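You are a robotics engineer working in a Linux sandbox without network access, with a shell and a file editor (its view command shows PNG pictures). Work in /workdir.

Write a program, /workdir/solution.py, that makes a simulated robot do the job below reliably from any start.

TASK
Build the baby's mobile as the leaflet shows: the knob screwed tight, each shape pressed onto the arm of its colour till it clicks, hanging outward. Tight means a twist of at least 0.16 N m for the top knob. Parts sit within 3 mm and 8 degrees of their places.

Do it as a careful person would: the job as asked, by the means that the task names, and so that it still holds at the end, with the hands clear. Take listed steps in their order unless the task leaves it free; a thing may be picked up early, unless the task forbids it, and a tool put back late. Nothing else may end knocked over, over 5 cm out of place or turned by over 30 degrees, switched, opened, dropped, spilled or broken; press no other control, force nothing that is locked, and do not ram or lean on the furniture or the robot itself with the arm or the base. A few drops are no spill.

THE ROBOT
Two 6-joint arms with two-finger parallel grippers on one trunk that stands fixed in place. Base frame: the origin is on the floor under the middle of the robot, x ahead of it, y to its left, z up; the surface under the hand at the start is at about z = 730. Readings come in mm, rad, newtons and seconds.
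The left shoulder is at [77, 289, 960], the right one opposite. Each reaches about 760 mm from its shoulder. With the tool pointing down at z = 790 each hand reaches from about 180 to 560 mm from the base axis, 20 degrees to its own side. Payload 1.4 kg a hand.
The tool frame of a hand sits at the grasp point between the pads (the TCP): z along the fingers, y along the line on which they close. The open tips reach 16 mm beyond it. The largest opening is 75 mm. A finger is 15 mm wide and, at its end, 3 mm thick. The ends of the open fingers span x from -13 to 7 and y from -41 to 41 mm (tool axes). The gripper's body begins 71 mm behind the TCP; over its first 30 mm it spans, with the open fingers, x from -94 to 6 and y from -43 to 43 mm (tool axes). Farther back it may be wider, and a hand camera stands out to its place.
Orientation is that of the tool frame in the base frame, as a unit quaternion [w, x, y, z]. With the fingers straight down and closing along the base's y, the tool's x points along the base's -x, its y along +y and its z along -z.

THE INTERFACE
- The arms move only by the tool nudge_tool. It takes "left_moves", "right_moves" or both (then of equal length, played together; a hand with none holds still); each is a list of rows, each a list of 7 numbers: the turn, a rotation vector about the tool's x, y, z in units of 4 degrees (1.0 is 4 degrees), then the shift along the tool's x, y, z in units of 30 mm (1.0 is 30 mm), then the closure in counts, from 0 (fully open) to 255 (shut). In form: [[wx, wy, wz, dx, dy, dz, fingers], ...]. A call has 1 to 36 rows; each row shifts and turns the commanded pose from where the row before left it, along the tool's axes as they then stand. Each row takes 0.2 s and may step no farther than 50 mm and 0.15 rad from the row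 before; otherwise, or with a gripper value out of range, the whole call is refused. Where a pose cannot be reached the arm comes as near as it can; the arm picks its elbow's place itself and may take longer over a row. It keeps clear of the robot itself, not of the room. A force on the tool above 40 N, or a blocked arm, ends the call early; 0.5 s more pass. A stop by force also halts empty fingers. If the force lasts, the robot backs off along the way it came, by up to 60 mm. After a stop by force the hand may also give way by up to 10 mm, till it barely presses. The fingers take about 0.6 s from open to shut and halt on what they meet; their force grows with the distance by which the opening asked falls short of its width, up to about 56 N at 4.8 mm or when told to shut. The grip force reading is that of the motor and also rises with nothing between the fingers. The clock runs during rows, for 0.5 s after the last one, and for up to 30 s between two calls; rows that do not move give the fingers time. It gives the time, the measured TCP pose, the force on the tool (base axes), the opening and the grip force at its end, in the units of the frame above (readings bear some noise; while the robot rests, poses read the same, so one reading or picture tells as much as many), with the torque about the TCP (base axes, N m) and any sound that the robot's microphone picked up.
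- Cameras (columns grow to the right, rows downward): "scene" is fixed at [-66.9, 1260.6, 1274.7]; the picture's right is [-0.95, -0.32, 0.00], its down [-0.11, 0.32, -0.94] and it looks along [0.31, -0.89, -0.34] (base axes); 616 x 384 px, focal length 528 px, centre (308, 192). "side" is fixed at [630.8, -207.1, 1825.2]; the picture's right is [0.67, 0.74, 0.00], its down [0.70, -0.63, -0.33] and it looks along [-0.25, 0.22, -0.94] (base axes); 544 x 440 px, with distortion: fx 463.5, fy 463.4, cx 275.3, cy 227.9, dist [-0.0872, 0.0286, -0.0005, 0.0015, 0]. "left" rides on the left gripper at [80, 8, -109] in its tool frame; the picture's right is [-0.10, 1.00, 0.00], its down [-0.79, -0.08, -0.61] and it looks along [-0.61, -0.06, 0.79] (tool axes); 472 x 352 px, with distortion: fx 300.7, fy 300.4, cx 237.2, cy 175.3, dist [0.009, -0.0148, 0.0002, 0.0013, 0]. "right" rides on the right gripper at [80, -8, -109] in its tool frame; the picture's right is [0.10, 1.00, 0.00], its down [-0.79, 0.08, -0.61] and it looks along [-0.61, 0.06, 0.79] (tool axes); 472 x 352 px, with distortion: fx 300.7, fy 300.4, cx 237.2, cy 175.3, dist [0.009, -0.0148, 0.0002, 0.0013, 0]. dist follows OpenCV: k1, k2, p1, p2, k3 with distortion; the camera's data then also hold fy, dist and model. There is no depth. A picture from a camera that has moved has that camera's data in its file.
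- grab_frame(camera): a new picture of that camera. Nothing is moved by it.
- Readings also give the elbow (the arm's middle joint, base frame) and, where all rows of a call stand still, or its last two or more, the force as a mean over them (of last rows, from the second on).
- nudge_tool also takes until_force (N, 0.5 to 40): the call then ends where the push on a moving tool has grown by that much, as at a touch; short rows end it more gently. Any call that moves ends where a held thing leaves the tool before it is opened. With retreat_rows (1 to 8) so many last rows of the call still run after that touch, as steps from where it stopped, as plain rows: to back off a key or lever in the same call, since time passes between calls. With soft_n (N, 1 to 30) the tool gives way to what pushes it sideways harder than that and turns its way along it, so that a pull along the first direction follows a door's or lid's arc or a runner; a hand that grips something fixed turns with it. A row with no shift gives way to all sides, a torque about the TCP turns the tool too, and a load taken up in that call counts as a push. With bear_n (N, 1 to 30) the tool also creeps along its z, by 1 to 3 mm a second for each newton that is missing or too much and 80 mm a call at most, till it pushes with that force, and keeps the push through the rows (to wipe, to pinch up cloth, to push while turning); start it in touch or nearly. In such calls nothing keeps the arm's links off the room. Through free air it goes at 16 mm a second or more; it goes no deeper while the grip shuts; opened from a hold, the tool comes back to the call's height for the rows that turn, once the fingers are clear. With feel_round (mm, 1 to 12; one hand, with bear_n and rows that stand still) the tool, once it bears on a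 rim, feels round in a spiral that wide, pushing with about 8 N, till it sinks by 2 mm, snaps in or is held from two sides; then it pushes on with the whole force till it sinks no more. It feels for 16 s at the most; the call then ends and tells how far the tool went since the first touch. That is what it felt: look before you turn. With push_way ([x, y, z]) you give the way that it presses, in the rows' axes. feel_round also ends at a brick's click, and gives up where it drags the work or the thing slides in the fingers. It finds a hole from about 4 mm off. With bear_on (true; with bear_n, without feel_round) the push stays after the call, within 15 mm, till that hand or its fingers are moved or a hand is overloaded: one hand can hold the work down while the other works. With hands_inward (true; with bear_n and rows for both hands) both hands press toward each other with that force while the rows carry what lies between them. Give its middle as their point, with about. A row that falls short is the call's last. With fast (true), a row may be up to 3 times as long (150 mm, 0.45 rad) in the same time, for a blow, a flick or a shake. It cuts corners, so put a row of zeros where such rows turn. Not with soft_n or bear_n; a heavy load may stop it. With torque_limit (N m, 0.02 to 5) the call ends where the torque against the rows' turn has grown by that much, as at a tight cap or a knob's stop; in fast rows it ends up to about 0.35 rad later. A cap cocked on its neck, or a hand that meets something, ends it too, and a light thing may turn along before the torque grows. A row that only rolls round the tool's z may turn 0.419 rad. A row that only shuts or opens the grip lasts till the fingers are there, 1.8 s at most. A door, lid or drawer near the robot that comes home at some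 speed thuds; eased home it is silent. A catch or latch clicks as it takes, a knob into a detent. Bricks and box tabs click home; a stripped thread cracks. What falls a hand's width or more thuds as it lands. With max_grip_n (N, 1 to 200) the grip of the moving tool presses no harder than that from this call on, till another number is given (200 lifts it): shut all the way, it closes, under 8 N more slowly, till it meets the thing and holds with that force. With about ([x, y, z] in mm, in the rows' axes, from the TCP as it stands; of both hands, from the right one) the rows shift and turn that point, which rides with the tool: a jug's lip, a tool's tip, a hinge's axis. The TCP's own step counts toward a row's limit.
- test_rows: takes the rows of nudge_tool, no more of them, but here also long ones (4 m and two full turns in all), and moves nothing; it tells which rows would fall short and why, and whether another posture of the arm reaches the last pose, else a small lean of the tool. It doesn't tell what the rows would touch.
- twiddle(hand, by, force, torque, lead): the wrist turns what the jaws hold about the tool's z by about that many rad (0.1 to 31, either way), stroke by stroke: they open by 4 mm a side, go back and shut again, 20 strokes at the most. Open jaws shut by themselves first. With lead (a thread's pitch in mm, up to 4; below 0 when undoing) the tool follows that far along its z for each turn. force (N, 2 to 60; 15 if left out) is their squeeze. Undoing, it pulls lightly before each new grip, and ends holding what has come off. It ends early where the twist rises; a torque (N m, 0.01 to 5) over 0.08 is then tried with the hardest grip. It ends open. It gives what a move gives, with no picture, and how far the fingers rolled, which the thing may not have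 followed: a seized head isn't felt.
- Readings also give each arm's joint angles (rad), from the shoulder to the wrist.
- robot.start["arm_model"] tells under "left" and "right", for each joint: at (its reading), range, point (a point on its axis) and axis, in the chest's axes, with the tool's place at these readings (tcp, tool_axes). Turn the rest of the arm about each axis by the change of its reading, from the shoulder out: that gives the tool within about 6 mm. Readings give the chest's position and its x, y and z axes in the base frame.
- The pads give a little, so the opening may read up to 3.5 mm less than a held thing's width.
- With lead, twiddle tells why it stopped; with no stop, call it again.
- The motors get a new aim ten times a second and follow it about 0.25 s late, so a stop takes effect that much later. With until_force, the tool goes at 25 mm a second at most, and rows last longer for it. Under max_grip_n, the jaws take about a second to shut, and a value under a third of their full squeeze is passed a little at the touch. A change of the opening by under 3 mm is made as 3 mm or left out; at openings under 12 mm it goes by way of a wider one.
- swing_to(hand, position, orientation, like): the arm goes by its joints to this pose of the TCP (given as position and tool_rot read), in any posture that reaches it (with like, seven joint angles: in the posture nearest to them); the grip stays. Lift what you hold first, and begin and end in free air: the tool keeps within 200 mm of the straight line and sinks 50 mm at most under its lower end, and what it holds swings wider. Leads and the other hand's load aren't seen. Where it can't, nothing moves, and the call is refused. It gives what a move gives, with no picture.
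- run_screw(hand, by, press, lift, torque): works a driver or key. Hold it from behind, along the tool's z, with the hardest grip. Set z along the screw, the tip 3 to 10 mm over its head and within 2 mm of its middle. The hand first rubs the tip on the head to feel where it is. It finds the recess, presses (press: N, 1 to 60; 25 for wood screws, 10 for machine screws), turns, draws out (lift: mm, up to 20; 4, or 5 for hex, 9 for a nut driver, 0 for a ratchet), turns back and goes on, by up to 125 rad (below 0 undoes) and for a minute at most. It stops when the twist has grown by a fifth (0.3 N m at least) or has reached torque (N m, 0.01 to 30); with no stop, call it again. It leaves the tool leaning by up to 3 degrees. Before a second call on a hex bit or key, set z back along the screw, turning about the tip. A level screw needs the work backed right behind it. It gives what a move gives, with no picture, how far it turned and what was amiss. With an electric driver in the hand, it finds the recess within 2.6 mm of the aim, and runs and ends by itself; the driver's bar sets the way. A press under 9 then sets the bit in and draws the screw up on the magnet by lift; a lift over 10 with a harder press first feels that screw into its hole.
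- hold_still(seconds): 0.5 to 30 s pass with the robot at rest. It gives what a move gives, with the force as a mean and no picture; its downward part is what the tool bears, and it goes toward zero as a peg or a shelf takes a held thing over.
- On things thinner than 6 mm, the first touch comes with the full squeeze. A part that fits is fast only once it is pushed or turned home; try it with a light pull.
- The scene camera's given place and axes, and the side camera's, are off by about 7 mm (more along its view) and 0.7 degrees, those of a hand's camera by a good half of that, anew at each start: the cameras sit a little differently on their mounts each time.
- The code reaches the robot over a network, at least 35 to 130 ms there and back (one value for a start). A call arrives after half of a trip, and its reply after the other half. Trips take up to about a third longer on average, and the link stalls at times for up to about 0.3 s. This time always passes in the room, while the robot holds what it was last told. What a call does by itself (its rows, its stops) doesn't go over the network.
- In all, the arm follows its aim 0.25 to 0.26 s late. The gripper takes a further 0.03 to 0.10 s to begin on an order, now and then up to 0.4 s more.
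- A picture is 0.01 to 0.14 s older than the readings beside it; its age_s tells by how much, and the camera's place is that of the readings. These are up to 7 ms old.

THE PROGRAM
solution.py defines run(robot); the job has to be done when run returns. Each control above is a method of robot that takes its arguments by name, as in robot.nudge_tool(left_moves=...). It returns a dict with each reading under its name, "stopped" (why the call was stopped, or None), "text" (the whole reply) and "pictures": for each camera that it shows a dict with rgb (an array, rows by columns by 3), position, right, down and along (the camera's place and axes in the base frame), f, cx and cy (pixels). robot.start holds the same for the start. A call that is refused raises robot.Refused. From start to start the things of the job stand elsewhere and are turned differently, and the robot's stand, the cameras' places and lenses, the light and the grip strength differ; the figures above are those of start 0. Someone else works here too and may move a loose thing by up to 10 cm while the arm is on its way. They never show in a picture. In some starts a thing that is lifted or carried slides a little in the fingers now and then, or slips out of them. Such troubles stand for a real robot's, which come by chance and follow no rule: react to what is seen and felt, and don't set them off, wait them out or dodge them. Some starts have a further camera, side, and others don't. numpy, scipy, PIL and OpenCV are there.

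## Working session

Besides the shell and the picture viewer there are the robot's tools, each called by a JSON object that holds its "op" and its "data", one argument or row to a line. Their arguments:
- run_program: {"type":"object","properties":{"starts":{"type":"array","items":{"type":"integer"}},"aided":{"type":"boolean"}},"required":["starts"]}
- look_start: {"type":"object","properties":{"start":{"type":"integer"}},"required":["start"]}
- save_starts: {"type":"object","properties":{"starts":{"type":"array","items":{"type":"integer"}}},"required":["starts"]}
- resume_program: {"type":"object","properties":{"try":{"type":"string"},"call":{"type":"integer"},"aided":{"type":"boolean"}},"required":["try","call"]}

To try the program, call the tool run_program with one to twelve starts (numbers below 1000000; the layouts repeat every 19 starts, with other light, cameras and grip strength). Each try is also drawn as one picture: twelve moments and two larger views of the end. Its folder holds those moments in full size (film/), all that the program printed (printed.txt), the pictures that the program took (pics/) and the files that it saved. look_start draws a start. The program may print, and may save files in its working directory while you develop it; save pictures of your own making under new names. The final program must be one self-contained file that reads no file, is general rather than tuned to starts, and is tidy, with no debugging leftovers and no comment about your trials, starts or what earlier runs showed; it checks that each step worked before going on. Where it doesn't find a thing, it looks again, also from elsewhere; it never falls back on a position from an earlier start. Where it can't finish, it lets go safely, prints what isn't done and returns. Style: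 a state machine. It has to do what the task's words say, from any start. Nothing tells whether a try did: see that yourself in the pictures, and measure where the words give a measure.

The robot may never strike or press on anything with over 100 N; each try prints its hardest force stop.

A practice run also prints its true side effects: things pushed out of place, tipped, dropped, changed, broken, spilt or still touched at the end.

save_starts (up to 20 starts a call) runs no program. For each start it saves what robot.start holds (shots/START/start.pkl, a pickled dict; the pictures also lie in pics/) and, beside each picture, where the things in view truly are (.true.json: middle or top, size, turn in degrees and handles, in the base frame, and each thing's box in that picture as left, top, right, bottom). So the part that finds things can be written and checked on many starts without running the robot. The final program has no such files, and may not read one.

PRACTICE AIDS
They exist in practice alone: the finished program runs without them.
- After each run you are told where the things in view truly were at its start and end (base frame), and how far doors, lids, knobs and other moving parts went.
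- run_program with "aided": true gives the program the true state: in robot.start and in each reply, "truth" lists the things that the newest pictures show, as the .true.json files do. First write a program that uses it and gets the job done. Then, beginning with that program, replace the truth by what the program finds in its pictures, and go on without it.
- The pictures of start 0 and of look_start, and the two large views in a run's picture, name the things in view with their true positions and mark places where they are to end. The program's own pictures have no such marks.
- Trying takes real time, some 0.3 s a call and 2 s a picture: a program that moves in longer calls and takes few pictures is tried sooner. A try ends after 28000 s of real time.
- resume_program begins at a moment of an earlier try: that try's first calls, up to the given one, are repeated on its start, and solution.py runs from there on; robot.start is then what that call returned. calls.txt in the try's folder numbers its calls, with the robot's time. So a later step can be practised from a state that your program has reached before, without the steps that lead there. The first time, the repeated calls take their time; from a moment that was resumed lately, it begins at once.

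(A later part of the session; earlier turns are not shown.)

```bash
cd /workdir
cat > dev/sh.py <<'E'
exec(open('dev/km3.py').read().split("if __name__")[0])
exec(open('dev/cal2.py').read())
def calib(key):
    terms=['off','g','e','base'];x,_,_=fit(key,terms);side=key[1];B=T4([60,300*SG[side],960],np.eye(3));Mt=T4(*camT(side))
    def f(p):
        r=p.read;q=ik(side,np.array(r[side+'_position']),q2R(r[side+'_tool_rot']));e=dict(q=q,g=grav(side,q),e=ik(side,p.prev[2],p.prev[3])-q)
        dq=(x[22:].reshape(-1,6)*[feats[t](e) for t in terms[:3]]).sum(0)
        return B@ex(x[6:12])@inv(B)@T4(*fk(side,q+dq))@Mt@ex(x[:6])
    return f
def star(n,R,r,zc):
    a=np.arange(2*n)*np.pi/n;k=np.where(np.arange(2*n)%2,r,R);return np.c_[k*np.sin(a),zc+k*np.cos(a)]
def outline(name,G):
    if name in OUT:
        o=np.array(OUT[name],float)
        return o+np.array([[G.get(f'{name}{i}y',0),G.get(f'{name}{i}z',0)] for i in range(len(o))])
    if name=='star': return star(5,G['sR'],G['sr'],G['sz'])
    if name=='sun': return star(10,G['uR'],G['ur'],G['uz'])
    if name=='heart':
        t=np.arange(28)*2*np.pi/28;return np.c_[G['hw']*np.sin(t)**3,G['hz']+G['hs']*(13*np.cos(t)-5*np.cos(2*t)-2*np.cos(3*t)-np.cos(4*t))]
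OUT={'moon':[(0,-27),(18,-38),(22,-55),(12,-74),(-5,-79),(-19,-72),(-3,-68),(4,-55),(-2,-43),(-15,-33)],'cloud':[(28,-55),(20,-42),(0,-34),(-20,-42),(-28,-55),(-20,-64),(20,-64)],'fish':[(28,-48),(15,-36),(0,-34),(-15,-43),(-28,-36),(-28,-60),(-15,-53),(0,-63),(15,-60)]}
SH=dict(star='yellow',sun='orange',heart='pink',moon='purple',cloud='blue',fish='teal')
YZX=np.array([[0,0,1],[1,0,0],[0,1,0.]])
def shapes(G):
    g=type('G',(),G);M=models(G)
    for n,c in SH.items():
        M[n]=Model([(loft([ring(18,0,g.cr),ring(18,g.ch,g.cr)]),c),(box(4,g.bx,-g.bw,g.bw,g.b0,g.b1),c),(box(g.s0,g.s1,-g.sw,g.sw,-46 if n!='moon' else -33,g.b0+1),c),(placed(prism(outline(n,G),g.p0,g.p1),turn=YZX),c)])
    return M
G,_,_=pickle.load(open('dev/b1.pkl','rb'))
G.update(cr=8,ch=14,bx=24,bw=3.5,b0=7,b1=13.8,s0=18,s1=23.8,sw=2.8,p0=17.5,p1=24,sR=27.9,sr=12.5,sz=-53.4,uR=27,ur=21,uz=-53,hw=26,hs=1.55,hz=-50)
def silscore(pics,m,T,c):
    s=0
    for p in pics:
        X=ap(inv(p.T)@T,m.verts)
        if X[:,2].min()<20: continue
        u=p.px(X);im=np.zeros((p.h,p.w),np.uint8)
        for f in np.round(u[m.faces]*8).astype(np.int32): cv2.fillConvexPoly(im,f,1,shift=3)
        s+=p.score[c][im>0].sum()
    return s
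E
cat > dev/sh1.py <<'E'
exec(open('dev/sh.py').read())
from scipy.optimize import minimize
f=calib(('start13','right'));P=load('003_start13');P={i:p for i,p in P.items() if p.side=='right'}
for p in P.values():
    p.T=f(p);p.Tp=p.T.copy();L=labels(p);p.score={c:cv2.GaussianBlur(np.where(L==COLOURS.index(c),1.,np.where(L==COLOURS.index('green'),-1,-.5)),(0,0),1.5) for c in SH.values()}
M=shapes(G);OBJ={}
for n,c in SH.items():
    pics=[p for p in P.values() if p.o['tag'].endswith(n)];t=[t for t in pics[0].o['truth'] if t['name'].endswith(n)][0];m=M[n]
    print(n,[[x['yaw'] for x in p.o['truth'] if x['name'].endswith(n)][0] for p in pics])
    def pose(v,base): R=Rz(v[3])@Ry(v[4])@Rx(v[5])@base;return T4(np.array(t['centre'])+v[:3]-R@m.middle,R)
    base=Ry(-73) if n in('star','sun','heart') else Ry(90) if n=='moon' else Ry(5)
    use=pics[-4:] if n=='fish' else pics[::2]
    y=max(range(0,360,15),key=lambda y:silscore(use,m,pose(np.array([0,0,0,y,0,0.]),base),c))
    x0=np.array([0,0,0,y,0,0.]);s=minimize(lambda v:-silscore(use,m,pose(v,base),c),x0,method='Nelder-Mead',options=dict(initial_simplex=np.vstack([x0,x0+np.eye(6)*4]),maxfev=250))
    T=pose(s.x,base);print(s.x,T[:3,3]);OBJ[n]=dict(m=n,T=T,T0=T.copy(),sig=[5,5,5,.2,.2,.2])
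pickle.dump(OBJ,open('dev/sh1.pkl','wb'))
def rect(p,T,x,k=5):
    y,z=np.meshgrid(np.arange(-35,35,1/k),np.arange(20,-85,-1/k));X=np.stack([np.full(y.size,x),y.ravel(),z.ravel()],1)
    u=p.px(ap(inv(p.T)@T,X)).reshape(*y.shape,2).astype(np.float32);im=cv2.remap(np.ascontiguousarray(p.raw[...,::-1]),u,None,cv2.INTER_CUBIC)
    for a in range(-30,31,10):
        for b in range(-80,20,10): cv2.circle(im,((a+35)*k,(20-b)*k),2 if a and b%50 else 4,(255,255,255),-1)
    return im
ims=[]
for n,i,x in (('star',74,24),('sun',94,24),('heart',82,24),('moon',106,17.5),('moon',104,17.5),('cloud',118,24),('cloud',128,24),('fish',144,24),('fish',114,24),('fish',140,24)):
    im=rect(P[i],OBJ[n]['T'],x);o=outline(n,G);cv2.polylines(im,[np.c_[(o[:,0]+35)*5,(20-o[:,1])*5].astype(np.int32)],True,(255,255,0));ims.append(im)
mont(ims,'v/a.png',5)
E
export OMP_NUM_THREADS=1; time python3 dev/sh1.py
```

```text
('start13', 'right') ['off', 'g', 'e', 'base'] chi 2.35 res [0.65 0.84 0.67 0.12 0.12 0.15]
star [-15.0, -15.0, -15.0, -15.0, -15.0, -15.0, -15.0, -15.0]
[  0.24  -0.16  -1.79 307.36   4.9  -12.59] [ 512.2  -137.73  745.26]
sun [-112.0, -112.0, -112.0, -112.0, -112.0]
[ -0.65  -1.26   0.99 246.96   0.    -0.58] [ 328.64 -262.05  747.93]
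heart [-118.0, -118.0, -118.0, -118.0]
[ -0.91  -0.59   1.73 285.82  -8.09  17.35] [ 238.96 -173.88  742.53]
moon [0.0, 0.0, 0.0, 0.0, 0.0, 0.0, 0.0, 0.0]
[  1.47   1.33  -0.77 175.21  -8.99  10.42] [ 527.91 -302.17  764.87]
cloud [0.0, 0.0, 0.0, 0.0, 0.0, 0.0, 0.0]
[  0.71   0.05   1.56 179.43   0.55  -0.06] [ 341.32 -370.03  826.22]
fish [20.0, 20.0, 20.0, 20.0, 20.0, 20.0, 20.0, 20.0]
[  1.29  -0.79  -0.88 197.88   0.78   2.94] [ 472.18 -369.86  824.28]
real	0m2.709s
user	0m2.337s
sys	0m0.367s
```

```bash
cd /workdir && ls -la . dev runs | head -100
```

```text
.:
total 64
drwxr-xr-x  8 agent agent 4096 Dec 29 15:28 .
drwxr-xr-x 22 root  root  4096 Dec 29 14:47 ..
-rw-r--r--  1 agent agent  533 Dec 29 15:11 crops.py
drwxr-xr-x  2 agent agent 4096 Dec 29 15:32 dev
-rw-r--r--  1 agent agent  549 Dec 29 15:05 kin.py
-rw-r--r--  1 agent agent  762 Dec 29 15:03 mont.py
drwxr-xr-x  2 agent agent 4096 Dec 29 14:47 pics
-rw-r--r--  1 agent agent  670 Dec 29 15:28 plot.py
drwxr-xr-x  9 agent agent 4096 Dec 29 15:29 runs
drwxr-xr-x 21 agent agent 4096 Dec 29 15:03 shots
-rw-r--r--  1 agent agent 5595 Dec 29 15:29 solution.py
drwxr-xr-x  3 agent agent 4096 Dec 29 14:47 start0
-rw-r--r--  1 agent agent  481 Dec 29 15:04 tr.py
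drwxr-xr-x  2 agent agent 4096 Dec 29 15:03 v

dev:
total 476
drwxr-xr-x 2 agent agent   4096 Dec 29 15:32 .
drwxr-xr-x 8 agent agent   4096 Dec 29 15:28 ..
-rw-r--r-- 1 agent agent  22474 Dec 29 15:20 004_start13.cam
-rw-r--r-- 1 agent agent  23275 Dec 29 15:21 004_start18.cam
-rw-r--r-- 1 agent agent  23540 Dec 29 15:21 004_start3.cam
-rw-r--r-- 1 agent agent 162037 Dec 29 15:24 b1.pkl
-rw-r--r-- 1 agent agent   1004 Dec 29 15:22 b1.py
-rw-r--r-- 1 agent agent   1993 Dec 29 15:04 base0.py
-rw-r--r-- 1 agent agent   4525 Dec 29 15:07 base1.py
-rw-r--r-- 1 agent agent   5169 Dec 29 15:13 cal0.py
-rw-r--r-- 1 agent agent   5292 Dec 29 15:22 cal1.py
-rw-r--r-- 1 agent agent   3688 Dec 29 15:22 cal2.py
-rw-r--r-- 1 agent agent   1736 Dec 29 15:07 e2.py
-rw-r--r-- 1 agent agent   1584 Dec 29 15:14 e3.py
-rw-r--r-- 1 agent agent   1070 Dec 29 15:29 e4.py
-rw-r--r-- 1 agent agent   4859 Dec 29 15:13 geo.py
-rw-r--r-- 1 agent agent 157469 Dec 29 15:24 km.pkl
-rw-r--r-- 1 agent agent    615 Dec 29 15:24 km.py
-rw-r--r-- 1 agent agent   2601 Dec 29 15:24 km2.py
-rw-r--r-- 1 agent agent   2904 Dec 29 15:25 km3.py
-rw-r--r-- 1 agent agent   2335 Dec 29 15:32 sh.py
-rw-r--r-- 1 agent agent   2402 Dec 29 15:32 sh1.pkl
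-rw-r--r-- 1 agent agent   2071 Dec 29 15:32 sh1.py

runs:
total 36
drwxr-xr-x 9 agent agent 4096 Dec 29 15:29 .
drwxr-xr-x 8 agent agent 4096 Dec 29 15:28 ..
drwxr-xr-x 4 agent agent 4096 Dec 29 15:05 002_start13
drwxr-xr-x 4 agent agent 4096 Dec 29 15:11 003_start13
drwxr-xr-x 4 agent agent 4096 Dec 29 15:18 004_start13
drwxr-xr-x 4 agent agent 4096 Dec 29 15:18 004_start18
drwxr-xr-x 4 agent agent 4096 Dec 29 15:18 004_start3
drwxr-xr-x 4 agent agent 4096 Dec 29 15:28 005_start3
drwxr-xr-x 4 agent agent 4096 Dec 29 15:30 006_start3
```

View /workdir/v/a.png

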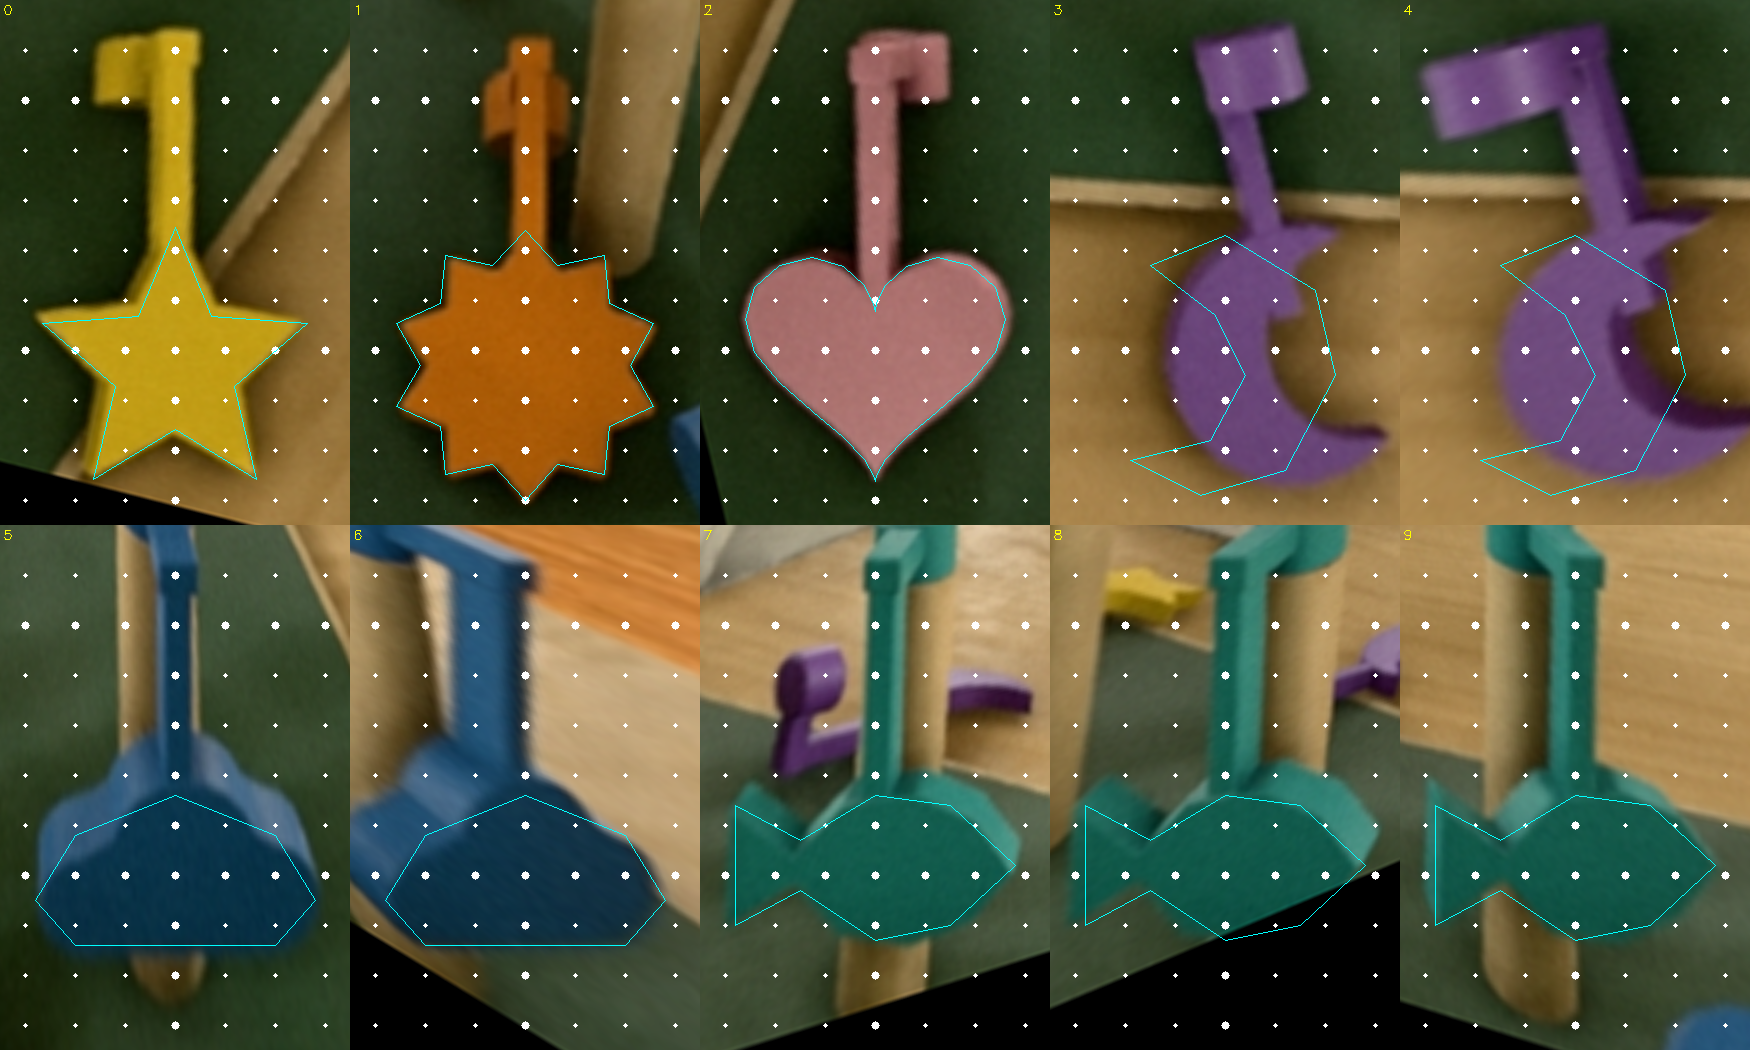

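```bash
cd /workdir && for f in dev/base1.py dev/geo.py dev/cal0.py dev/cal1.py; do echo "#### $f"; cat $f; done
```

```text
#### dev/base1.py
import numpy as np, cv2, pickle, time
from scipy.spatial.transform import Rotation as Rot
np.set_printoptions(precision=2, suppress=True, linewidth=200)
def q2R(q): return Rot.from_quat([q[1],q[2],q[3],q[0]]).as_matrix()
def R2q(R):
    q=Rot.from_matrix(R).as_quat(); return [float(q[3]),float(q[0]),float(q[1]),float(q[2])]
def rv(v): return Rot.from_rotvec(np.array(v,float)).as_matrix()
def lg(R): return Rot.from_matrix(R).as_rotvec()
DOWN=np.diag([-1.,1,-1])
def Rz(d): return rv([0,0,np.radians(d)])
def Ry(d): return rv([0,np.radians(d),0])
def Rx(d): return rv([np.radians(d),0,0])
def unit(v): v=np.array(v,float); return v/np.linalg.norm(v)
EZ=np.array([0,0,1.])
SG={'left':1,'right':-1}
L2=264.;L3=np.hypot(60,245);B3=np.arctan2(60,245)
LO=np.array([-2.58,-1.53,0.55,-1.536,0.035,-2.059]);HI=np.array([3.0,2.05,3.05,1.536,3.107,2.059])
def fk(side,q):
    s=SG[side];psi=-s*q[0];u=np.array([np.cos(psi),np.sin(psi),0]);n=np.array([-u[1],u[0],0])
    D=lambda a:np.sin(a)*u+np.cos(a)*EZ
    ph=q[1]+q[2]+q[3];d=D(ph);e=D(ph+np.pi/2)
    W=np.array([60,300*s,960.])+20*u+L2*D(q[1])+L3*D(q[1]+q[2]-B3)+74*d
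    z=-s*n*np.cos(q[4])+d*np.sin(q[4]);x=e*np.cos(q[5])-s*np.sin(q[5])*np.cross(z,e)
    return W+166.3*z+44*x,np.stack([x,np.cross(z,x),z],1)
def ik(side,p,R):
    s=SG[side];x,z=R[:,0],R[:,2];W=p-166.3*z-44*x-[60,300*s,960]
    psi=np.arctan2(W[1],W[0]);u=np.array([np.cos(psi),np.sin(psi),0]);n=np.array([-u[1],u[0],0])
    q5=np.arccos(np.clip(-s*n@z,-1,1));ph=np.arctan2(z@u,z[2])%(2*np.pi)
    e=np.cos(ph)*u-np.sin(ph)*EZ;q6=np.arctan2(-s*np.cross(z,e)@x,e@x)
    r=W@u-20-74*np.sin(ph);h=W[2]-74*np.cos(ph)
    c=(r*r+h*h-L2*L2-L3*L3)/(2*L2*L3)
    if abs(c)>1: return None
    b=np.arccos(c);q2=np.arctan2(r,h)-np.arctan2(L3*np.sin(b),L2+L3*c)
    return np.array([-s*psi,q2,b+B3,ph-q2-b-B3,q5,q6])
def margin(q): return -9 if q is None else min((q-LO).min(),(HI-q).min())
def camT(side):
    s=SG[side];R=np.array([[-.0975*s,.9952,0],[-.7873,-.077*s,-.6118],[-.609,-.0595*s,.791]]).T
    U,_,V=np.linalg.svd(R);return np.array([80,7.65*s,-109]),U@V
LOG=[]
class Arm:
    def __init__(s,robot,side):
        s.r=robot; s.side=side; s.last=robot.start
        s.p,s.R=s.pose(); s.g=0; s.v=True
    def pose(s,o=None):
        o=o or s.last
        return np.array(o[s.side+'_position'],float),q2R(o[s.side+'_tool_rot'])
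    def q(s): return np.delete(s.last[s.side+'_joint angles'],2)
    def send(s,path,still=0,**k):
        rows=[];p,R=s.p,s.R
        for a,B in path:
            rows.append([float(x) for x in [*(lg(R.T@B)/np.radians(4)),*(R.T@(a-p)/30),s.g]]);p,R=a,B
        rows+=[[0,0,0,0,0,0,s.g]]*still
        for i in range(0,len(rows),36):
            o=s.r.nudge_tool(**{s.side+'_moves':rows[i:i+36]},**k)
            if o['stopped']: break
        s.p,s.R=p,R; s.last=o
        a,B=s.pose()
        if o['stopped']: s.p,s.R=a,B
        if s.v or o['stopped']: print(s.side,'t',o['clock'],'cmd',p,'err',a-p,'rot',np.degrees(lg(B@R.T)),'F',o[s.side+'_force'],'op',o[s.side+'_opening'],o['stopped'])
        LOG.append(('go',s.side,p,R,o))
        return o
    def go(s,p,R=None,g=None,step=30,astep=0.12,still=0,**k):
        p=np.array(p,float); R=s.R if R is None else R
        if g is not None: s.g=g
        d=p-s.p; w=lg(s.R.T@R)
        n=int(max(1,np.ceil(np.linalg.norm(d)/step),np.ceil(np.linalg.norm(w)/astep)))
        return s.send([(s.p+d*i/n,s.R@rv(w*i/n)) for i in range(1,n+1)],still,**k)
    def goq(s,q,still=0,**k):
        q0=ik(s.side,s.p,s.R);n=1
        while True:
            path=[fk(s.side,q0+(q-q0)*i/n) for i in range(n+1)]
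            if all(np.linalg.norm(a[0]-b[0])<35 and np.linalg.norm(lg(a[1].T@b[1]))<.13 for a,b in zip(path,path[1:])): break
            n+=1
        return s.send(path[1:],still,**k)
    def goj(s,p,R,**k):
        q=ik(s.side,np.array(p,float),R)
        if margin(q)<0: print('unreachable',p,q); return None
        return s.goq(q,**k)
    def pic(s,cam=None):
        o=s.r.grab_frame(camera=cam or s.side); LOG.append(('pic',cam or s.side,s.last,None,o)); return o
    def view(s,target,dist,yaw,pitch,row=70):
        """tool pose that shows target at (centre column,row), dist from camera; tool pitched by pitch, yawed by yaw"""
        R=Rz(yaw)@Ry(-pitch)@DOWN;t,C=camT(s.side)
        ray=R@C@unit([0,(row-175)/300,1])
        return np.array(target)-ray*dist-R@t,R
def dump():
    pickle.dump(LOG,open('log.pkl','wb'))
def truth(o): return {t['name']:t for t in o['truth']} if isinstance(o['truth'],list) else o['truth']
#### dev/geo.py
def ring(n, z, radius=None, flats=None):
    """n points round the z axis: on a circle, or on a hexagon with a flat toward +x."""
    a = np.arange(n) * 2 * np.pi / n + np.pi / 6
    r = radius if flats is None else flats / 2 / np.cos((a + np.pi / 6) % (np.pi / 3) - np.pi / 6)
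    return np.stack([r * np.cos(a), r * np.sin(a), np.full(n, float(z))], 1)


def triangulate(points):
    """Ear clipping of a counter-clockwise polygon."""
    def area(a, b, c):
        return (b[0] - a[0]) * (c[1] - a[1]) - (b[1] - a[1]) * (c[0] - a[0])
    points, left, out = np.asarray(points).tolist(), list(range(len(points))), []
    while len(left) > 2:
        for k in range(len(left)):
            ear = left[k - 2], left[k - 1], left[k]
            a, b, c = (points[i] for i in ear)
            others = (points[i] for i in left if i not in ear)
            if area(a, b, c) > 1e-9 and not any(min(area(a, b, p), area(b, c, p), area(c, a, p)) > -1e-9 for p in others):
                break
        out.append(ear)
        del left[k - 1]
    return out


def loft(rings, closed=False):
    """A solid through rings of equal length; closed joins the last ring to the first, else both ends are capped."""
    n, m = len(rings[0]), len(rings)
    faces = []
    for k in range(m if closed else m - 1):
        for i in range(n):
            a, b, c, d = k * n + i, k * n + (i + 1) % n, (k + 1) % m * n + (i + 1) % n, (k + 1) % m * n + i
            faces += [(a, b, c), (a, c, d)]
    if not closed:
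        faces += [(c, b, a) for a, b, c in triangulate(rings[0][:, :2])]
        faces += [tuple((m - 1) * n + i for i in t) for t in triangulate(rings[-1][:, :2])]
    return np.concatenate(rings), np.array(faces)


def prism(outline, z0, z1):
    outline = np.array(outline, float)
    if cv2.contourArea(outline.astype(np.float32), True) < 0:
        outline = outline[::-1]
    return loft([np.column_stack([outline, np.full(len(outline), z)]) for z in (z0, z1)])


def box(x0, x1, y0, y1, z0, z1):
    return prism([(x0, y0), (x1, y0), (x1, y1), (x0, y1)], z0, z1)


def placed(solid, shift=(0, 0, 0), turn=np.eye(3)):
    return solid[0] @ turn.T + shift, solid[1]


class Model:
    """A triangle mesh made of (solid, colour) pieces, with points sampled along its edges."""

    def __init__(self, pieces, spacing=2.0):
        offsets = np.cumsum([0] + [len(solid[0]) for solid, _ in pieces])
        self.verts = np.concatenate([solid[0] for solid, _ in pieces])
        self.faces = np.concatenate([solid[1] + o for (solid, _), o in zip(pieces, offsets)])
        self.colours = np.concatenate([[COLOURS.index(c)] * len(solid[1]) for solid, c in pieces])
        a, b, c = (self.verts[self.faces[:, i]] for i in range(3))
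        normals = np.cross(b - a, c - a)
        self.normals = normals / np.maximum(np.linalg.norm(normals, axis=1, keepdims=True), 1e-9)
        owner = {(f[i - 1], f[i]): k for k, f in enumerate(self.faces.tolist()) for i in range(3)}
        edges = np.array([(i, j, k, owner[j, i]) for (i, j), k in owner.items() if i < j])
        bend = np.sum(self.normals[edges[:, 2]] * self.normals[edges[:, 3]], 1)
        edges, bend = edges[bend < 0.9999], bend[bend < 0.9999]
        along = self.verts[edges[:, 1]] - self.verts[edges[:, 0]]
        length = np.linalg.norm(along, axis=1)
        count = np.maximum(1, np.round(length / spacing)).astype(int)
        index = np.repeat(np.arange(len(edges)), count)
        self.part = np.concatenate([(np.arange(n) + 0.5) / n for n in count])
        self.ends = edges[index, :2]
        self.points = self.verts[self.ends[:, 0]] + along[index] * self.part[:, None]
        self.tangents = (along / length[:, None])[index]
        self.sides = edges[index, 2:]
        self.sharp = bend[index] < 0.8
        self.span = (length / count)[index]
        self.middle = (self.verts.min(0) + self.verts.max(0)) / 2
        self.radius = np.linalg.norm(self.verts - self.middle, axis=1).max()


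def nearest_face(rays, verts, faces):
    """For rays (x/z, y/z) and a mesh in the camera's frame: depth and number of the first face hit (inf, -1 for none)."""
    depth, hit = np.full(len(rays), np.inf), np.full(len(rays), -1)
    a, b, c = (verts[faces[:, i]] for i in range(3))
    sides = np.stack([np.cross(b, c), np.cross(c, a), np.cross(a, b)])
    volume = np.sum(a * sides[0], 1)
    front = np.flatnonzero((volume < -1e-9) & (np.maximum(np.maximum(a[:, 2], b[:, 2]), c[:, 2]) > 0))
    if len(front) and len(rays):
        w = np.column_stack([rays, np.ones(len(rays))]) @ (sides[:, front] / volume[front, None]).transpose(0, 2, 1)
        closeness = np.where(w.min(0) >= 0, w.sum(0), 0)
        best = closeness.argmax(1)
        top = closeness[np.arange(len(rays)), best]
        seen = top > 0
        depth[seen], hit[seen] = 1 / top[seen], front[best[seen]]
    return depth, hit
#### dev/cal0.py
import sys; sys.path.insert(0,'/workdir/dev'); sys.path.insert(0,'/workdir')
from base1 import *
from mont import mont
COLOURS=['white','wood','red','yellow','blue','pink','teal','orange','purple','steel','dark','green']
exec(open('/workdir/dev/geo.py').read())
def T4(p,R): T=np.eye(4);T[:3,:3]=R;T[:3,3]=p;return T
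def inv(T): return T4(-T[:3,:3].T@T[:3,3],T[:3,:3].T)
def ap(T,X): return X@T[:3,:3].T+T[:3,3]
def ex(v): return T4(v[:3],rv(v[3:]))
def ln(T): return np.r_[T[:3,3],lg(T[:3,:3])]
class Pic:
    def __init__(s,d,side=None,read=None):
        s.raw=d['rgb'];s.f=d['f'];s.side=side
        K=np.array([[d['f'],0,d['cx']],[0,d.get('fy',d['f']),d['cy']],[0,0,1]]);s.K=K;s.dist=np.array(d.get('dist',np.zeros(5)))
        s.im=s.raw.astype(np.float32)
        U,_,V=np.linalg.svd(np.stack([d['right'],d['down'],d['along']],1));s.T0=T4(d['position'],U@V);s.T=s.T0.copy()
        s.h,s.w=s.raw.shape[:2];s.read=read
    def px(s,X):
        x,y=X[:,0]/X[:,2],X[:,1]/X[:,2];r=x*x+y*y;k1,k2,p1,p2,k3=s.dist;g=1+r*(k1+r*(k2+r*k3))
        return np.stack([s.K[0,0]*(x*g+2*p1*x*y+p2*(r+2*x*x))+s.K[0,2]+PO,s.K[1,1]*(y*g+p1*(r+2*y*y)+2*p2*x*y)+s.K[1,2]+PO],1)
    def ray(s,u):
        x=cv2.undistortPoints(np.array(u,float).reshape(-1,1,2)-PO,s.K,s.dist)[:,0];return np.column_stack([x,np.ones(len(x))])
PO=-0.5
def visible(pic,m,T,others=()):
    X=ap(T,m.points);eye=inv(T)[:3,3];v=eye-m.points
    f=[np.sum(m.normals[m.sides[:,k]]*v,1)>0 for k in (0,1)]
    sil=f[0]^f[1]
    ok=(sil|(m.sharp&f[0]&f[1]))&(X[:,2]>15)&(np.abs(X[:,:2]).max(1)<X[:,2])
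    i=np.flatnonzero(ok);u=pic.px(X[i]);i=i[(u>3).all(1)&(u[:,0]<pic.w-4)&(u[:,1]<pic.h-4)]
    for mm,TT in [(m,T)]+list(others):
        d,_=nearest_face(X[i,:2]/X[i,2:],ap(TT,mm.verts),mm.faces);i=i[d>X[i,2]-0.3]
    u=pic.px(X[i]);t=pic.px(X[i]+m.tangents[i]@T[:3,:3].T*.1)-u;l=np.linalg.norm(t,axis=1);t/=l[:,None]+1e-12
    n=np.stack([t[:,1],-t[:,0]],1)*np.where(f[0][i],-1,1)[:,None]
    return i,u,n,sil[i],l*10*m.span[i]
def profile(im,u,n,K,st=.5):
    s=np.arange(-K,K+.01,st);P=(u[:,None]+n[:,None]*s[None,:,None]).astype(np.float32);t=np.stack([n[:,1],-n[:,0]],1)[:,None].astype(np.float32)
    return s,sum(cv2.remap(im,P+t*k*.8,None,cv2.INTER_CUBIC,borderMode=cv2.BORDER_REPLICATE) for k in (-1,0,1))/3
def search(pic,u,n,sig,thr=5):
    K=np.ceil(2.5*sig+2);s,P=profile(pic.im,u,n,K)
    g=np.linalg.norm(P[:,2:]-P[:,:-2],axis=2);s=s[1:-1]
    pk=(g[:,1:-1]>=g[:,2:])&(g[:,1:-1]>g[:,:-2]);sc=np.where(pk,np.sqrt(g[:,1:-1])*np.exp(-.5*(s[1:-1]/(1.3*sig))**2),0)
    j=sc.argmax(1)+1;r=np.arange(len(u));a,b,c=g[r,j-1],g[r,j],g[r,j+1]
    d=s[j]+.25*(a-c)/np.minimum(a-2*b+c,-1e-6)
    return d,np.where((sc.max(1)>0)&(b>thr),b,0)
def draw(pic,objs,scale=3,boxx=None,col=(0,255,255)):
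    im=cv2.resize(np.ascontiguousarray(pic.raw[:,:,::-1]),None,fx=scale,fy=scale,interpolation=cv2.INTER_CUBIC)
    L=[(m,inv(pic.T)@T) for m,T in objs]
    for k,(m,T) in enumerate(L):
        i,u,n,sil,w=visible(pic,m,T,L[:k]+L[k+1:])
        for p,q in zip(u,sil): cv2.circle(im,tuple(np.round((p+.5)*scale-.5).astype(int).tolist()),1 if scale>2 else 0,(255,0,255) if q else (255,255,0),-1)
    if boxx: im=im[int(boxx[1]*scale):int(boxx[3]*scale),int(boxx[0]*scale):int(boxx[2]*scale)]
    return im
G=dict(fr=62,fh=24,fc=2,br=22,bh=42,bc=1.5,sa=21,sc=24,sd=3,ma=20,ml=162,pa=13,pl=196,tr=3,tl=210,dr=26,dh=8,ha=14,aw=9,ah=9,al=115,hub=32,px=107,pr=3,ph=19,qr=8,qh=84,qpr=2.5,qph=95,qx=130,qy=80,qx0=0,qy0=300)
def models(G):
    g=type('G',(),G);M={}
    n=48
    M['foot']=Model([(loft([ring(n,0,g.fr),ring(n,g.fh-g.fc,g.fr),ring(n,g.fh,g.fr-g.fc),ring(n,g.fh,g.br),ring(n,g.bh-g.bc,g.br),ring(n,g.bh,g.br-g.bc),ring(n,g.bh,flats=g.sc),ring(n,g.bh-g.sd,flats=g.sa),ring(n,0,flats=g.sa)],True),'white')],4)
    M['mast']=Model([(loft([ring(6,0,flats=g.ma),ring(6,g.ml,flats=g.ma),ring(6,g.ml,flats=g.pa),ring(6,g.pl,flats=g.pa)]),'wood'),(loft([ring(12,g.pl,g.tr),ring(12,g.tl,g.tr)]),'steel')],3)
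    M['disc']=Model([(loft([ring(36,0,g.dr),ring(36,g.dh,g.dr),ring(36,g.dh,flats=g.ha),ring(36,0,flats=g.ha)],True),'white')])
    pin=loft([ring(18,g.ah,g.pr),ring(18,g.ph,g.pr)])
    M['arm']=Model([(loft([ring(6,0,flats=g.hub),ring(6,g.ah,flats=g.hub),ring(6,g.ah,flats=g.ha),ring(6,0,flats=g.ha)],True),'wood'),(box(g.hub/2,g.al,-g.aw,g.aw,0,g.ah),'yellow'),(box(-g.al,-g.hub/2,-g.aw,g.aw,0,g.ah),'blue'),(placed(pin,(g.px,0,0)),'wood'),(placed(pin,(-g.px,0,0)),'wood')],3)
    M['post']=Model([(loft([ring(18,0,g.qr),ring(18,g.qh,g.qr),ring(18,g.qh,g.qpr),ring(18,g.qph,g.qpr)]),'wood')],4)
    M['board']=Model([(box(-460,460,-170,170,0,9),'wood')],10)
    return M
def scene(o,M):
    T=truth(o);S={}
    for n,t in T.items():
        if 'yaw' not in t: continue
        c=np.array(t['centre']);z=t['foot_top_z'][0];R=Rz(t['yaw'])
        k={'foot':'foot','disc':'disc','arm':'arm','board':'board'}.get(n.split()[-1])
        if k: S[n]=(k,T4([c[0],c[1],z],R))
    return S
def load(run):
    L=pickle.load(open(f'/workdir/runs/{run}/log.pkl','rb'));P={}
    for i,e in enumerate(L):
        if e[0]=='pic': P[i+1]=Pic(e[4]['pictures'][e[1]],e[1],e[2]);P[i+1].o=e[4];P[i+1].prev=L[i-1]
    return P
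#### dev/cal1.py
exec(open('/workdir/dev/cal0.py').read())
from scipy.optimize import least_squares
def mastT(t,b):
    # lying along the board, stud toward -y, on a flat
    c=np.array(t['centre']);z=Rz(b['yaw'])@[1,0,0];x=np.array([0,0,1.]);R=np.stack([x,np.cross(z,x),z],1)
    return T4(c-z*105,R)
def scene2(o,M):
    S=scene(o,M);T=truth(o);S['mobile mast']=('mast',mastT(T['mobile mast'],T['green project board']))
    return S
def boxfit(p,M):
    S=scene2(p.o,M);T=truth(p.o);B=[]
    for n,t in T.items():
        if 'box' not in t or 'board' in n or 'leaflet' in n or 'shirt' in n: continue
        if n in S: B.append((ap(S[n][1],M[S[n][0]].verts),t['box']))
        elif 'knob' in n: B.append((np.concatenate([ring(12,z,r) for z,r in ((-12.5,13),(-8,15),(6,15),(12.5,10))])+t['centre'],t['box']))
    if not B: return 0
    def res(v):
        Ti=inv(p.T0@ex(v));r=[v[:3]/8,v[3:]/.05]
        for X,b in B:
            Y=ap(Ti,X)
            if Y[:,2].min()<20 or np.abs(Y[:,:2]/Y[:,2:]).max()>1.6: r.append(np.zeros(4));continue
            u=p.px(Y);e=np.r_[u.min(0),u.max(0)]-b
            r.append(e*[b[0]>1,b[1]>1,b[2]<470,b[3]<350])
        return np.concatenate(r)
    v=np.zeros(6)
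    for sc in (20,8,3,1.5): v=least_squares(res,v,loss='cauchy',f_scale=sc,x_scale=[1,1,1,.003,.003,.003]).x
    p.T=p.T0@ex(v);r=res(v)[6:];return int(((np.abs(r)<2)&(r!=0)).sum())
def fingermask(p):
    m=np.zeros((p.h,p.w),np.uint8)
    if p.side=='left': polys=[[(150,135),(185,145),(185,352),(0,352),(0,290),(110,190)],[(305,122),(340,125),(472,250),(472,352),(240,352),(240,285),(325,285)]]
    else: polys=[[(150,112),(180,125),(160,280),(260,275),(260,352),(0,352),(0,240)],[(300,130),(335,130),(472,290),(472,352),(295,352)]]
    for q in polys: cv2.fillPoly(m,[np.array(q)],1)
    m[320:]=1
    return m
def measure(p,objs,sig,skip=()):
    L=[(m,inv(p.T)@T) for m,T in objs];out=[];mask=fingermask(p)
    for k,(m,T) in enumerate(L):
        i,u,n,sil,w=visible(p,m,T,L[:k]+L[k+1:])
        ok=mask[u[:,1].astype(int),u[:,0].astype(int)]==0
        if sig>1.2: ok&=sil
        i,u,n,sil,w=i[ok],u[ok],n[ok],sil[ok],w[ok]
        if len(i)==0 or k in skip: out.append(None);continue
        d,g=search(p,u,n,sig);ok=g>0
        out.append((i[ok],u[ok]+n[ok]*d[ok,None],n[ok],np.sqrt(np.minimum(w[ok],4)/4)*np.minimum(1,g[ok]/20),sil[ok]))
    return out
def edgefit(p,objs,sigs=(3,2,1.2,.8,.8),skip=()):
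    for sig in sigs:
        ms=measure(p,objs,sig,skip);D=[(ap(T,m.points[e[0]]),*e[1:4]) for (m,T),e in zip(objs,ms) if e is not None]
        if not D: return 9,0,None
        X,U,N,W=(np.concatenate(a) for a in zip(*D))
        def res(v):
            T=p.T@ex(v);e=ln(inv(p.T0)@T)
            return np.r_[np.sum((p.px(ap(inv(T),X))-U)*N,1)*W,e[:3]/30,e[3:]/.2]
        s=least_squares(res,np.zeros(6),loss='cauchy',f_scale=sig*.4,x_scale=[1,1,1,.003,.003,.003]);p.T=p.T@ex(s.x)
    r=s.fun[:-6]/W;p.H=s.jac.T@s.jac
    return np.median(np.abs(r)),len(r),np.sqrt(np.diag(np.linalg.inv(p.H)))*[1,1,1,57,57,57]
def labels(p):
    hsv=cv2.cvtColor(cv2.GaussianBlur(p.im,(0,0),.7)/255,cv2.COLOR_RGB2HSV);h,s,v=hsv[...,0],hsv[...,1],hsv[...,2];h=np.where(h>345,h-360,h)
    L=np.full(h.shape,COLOURS.index('dark'));c=COLOURS.index
    def put(n,m): L[m]=c(n)
    put('green',(h>65)&(h<145)&(s>.12))
    put('wood',(h>28)&(h<50)&(s>.26)&(v>.3))
    put('white',(s<=.26)&(v>.42)&((h<100)|(s<.12)))
    put('pink',(h<17)&(s>.17)&(v>.25));put('red',(h<19)&(s>.6)&(v>.15))
    put('orange',(h>=19)&(h<35)&(s>.68)&(v>.2));put('yellow',(h>42)&(h<60)&(s>.62)&(v>.25))
    put('teal',(h>150)&(h<186)&(s>.3)&(v>.1));put('blue',(h>=186)&(h<230)&(s>.3)&(v>.1));put('purple',(h>255)&(s>.2)&(v>.1))
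    return L
def render(p,objs,pad=0):
    L=np.full((p.h+2*pad,p.w+2*pad),255,np.uint8);F=[]
    for m,T in objs:
        X=ap(inv(p.T)@T,m.verts);u=p.px(np.where(X[:,2:]>10,X,[0,0,1]))
        ok=(X[:,2]>10)&(np.abs(X[:,:2]).max(1)<1.3*X[:,2])
        for f,c in zip(m.faces,m.colours):
            if ok[f].all(): F.append((X[f,2].mean(),u[f],c))
    for d,u,c in sorted(F,key=lambda x:-x[0]): cv2.fillConvexPoly(L,np.round((u+pad)*8).astype(np.int32),int(c),shift=3)
    return L
def recolour(m,name):
    import copy
    w=name.split()
    if w[-1]!='arm': return m
    m=copy.copy(m);c=m.colours.copy();I=COLOURS.index
    m.colours=np.where(c==I('yellow'),I(w[0]),np.where(c==I('blue'),I(w[2]),c));return m
def coarse(p,objs,pad=60):
    L=labels(p);R=render(p,objs,pad);m=1-fingermask(p);sc=0
    for c in np.unique(R):
        if c==255: continue
        a=(R==c).astype(np.float32);b=(np.where(L==c,1,np.where(L==COLOURS.index('green'),-1,-.3))*m).astype(np.float32)
        sc=sc+cv2.matchTemplate(a,b,cv2.TM_CCORR)*(.3 if COLOURS[c]=='wood' else 1)
    if np.isscalar(sc): return 0,0
    y,x=np.unravel_index(np.argmax(sc),sc.shape);dx,dy=pad-x,pad-y
    # mostly a shift of the camera
    p.T=p.T@ex(np.r_[-dx*.3,-dy*.3,0,dy/300*.65,-dx/300*.65,0]);return dx,dy
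def fitall(p,M,S=None):
    S=S or scene2(p.o,M);objs=[(recolour(M[k],n),T) for n,(k,T) in S.items()]
    o2=[o for o,n in zip(objs,S) if 'board' not in n]
    for pad in (60,15): coarse(p,o2,pad)
    b=[i for i,n in enumerate(S) if 'board' in n]
    edgefit(p,objs,(5,4,3,2),skip=b)
    return edgefit(p,objs,(2,1.2,.8,.8),skip=b)
```

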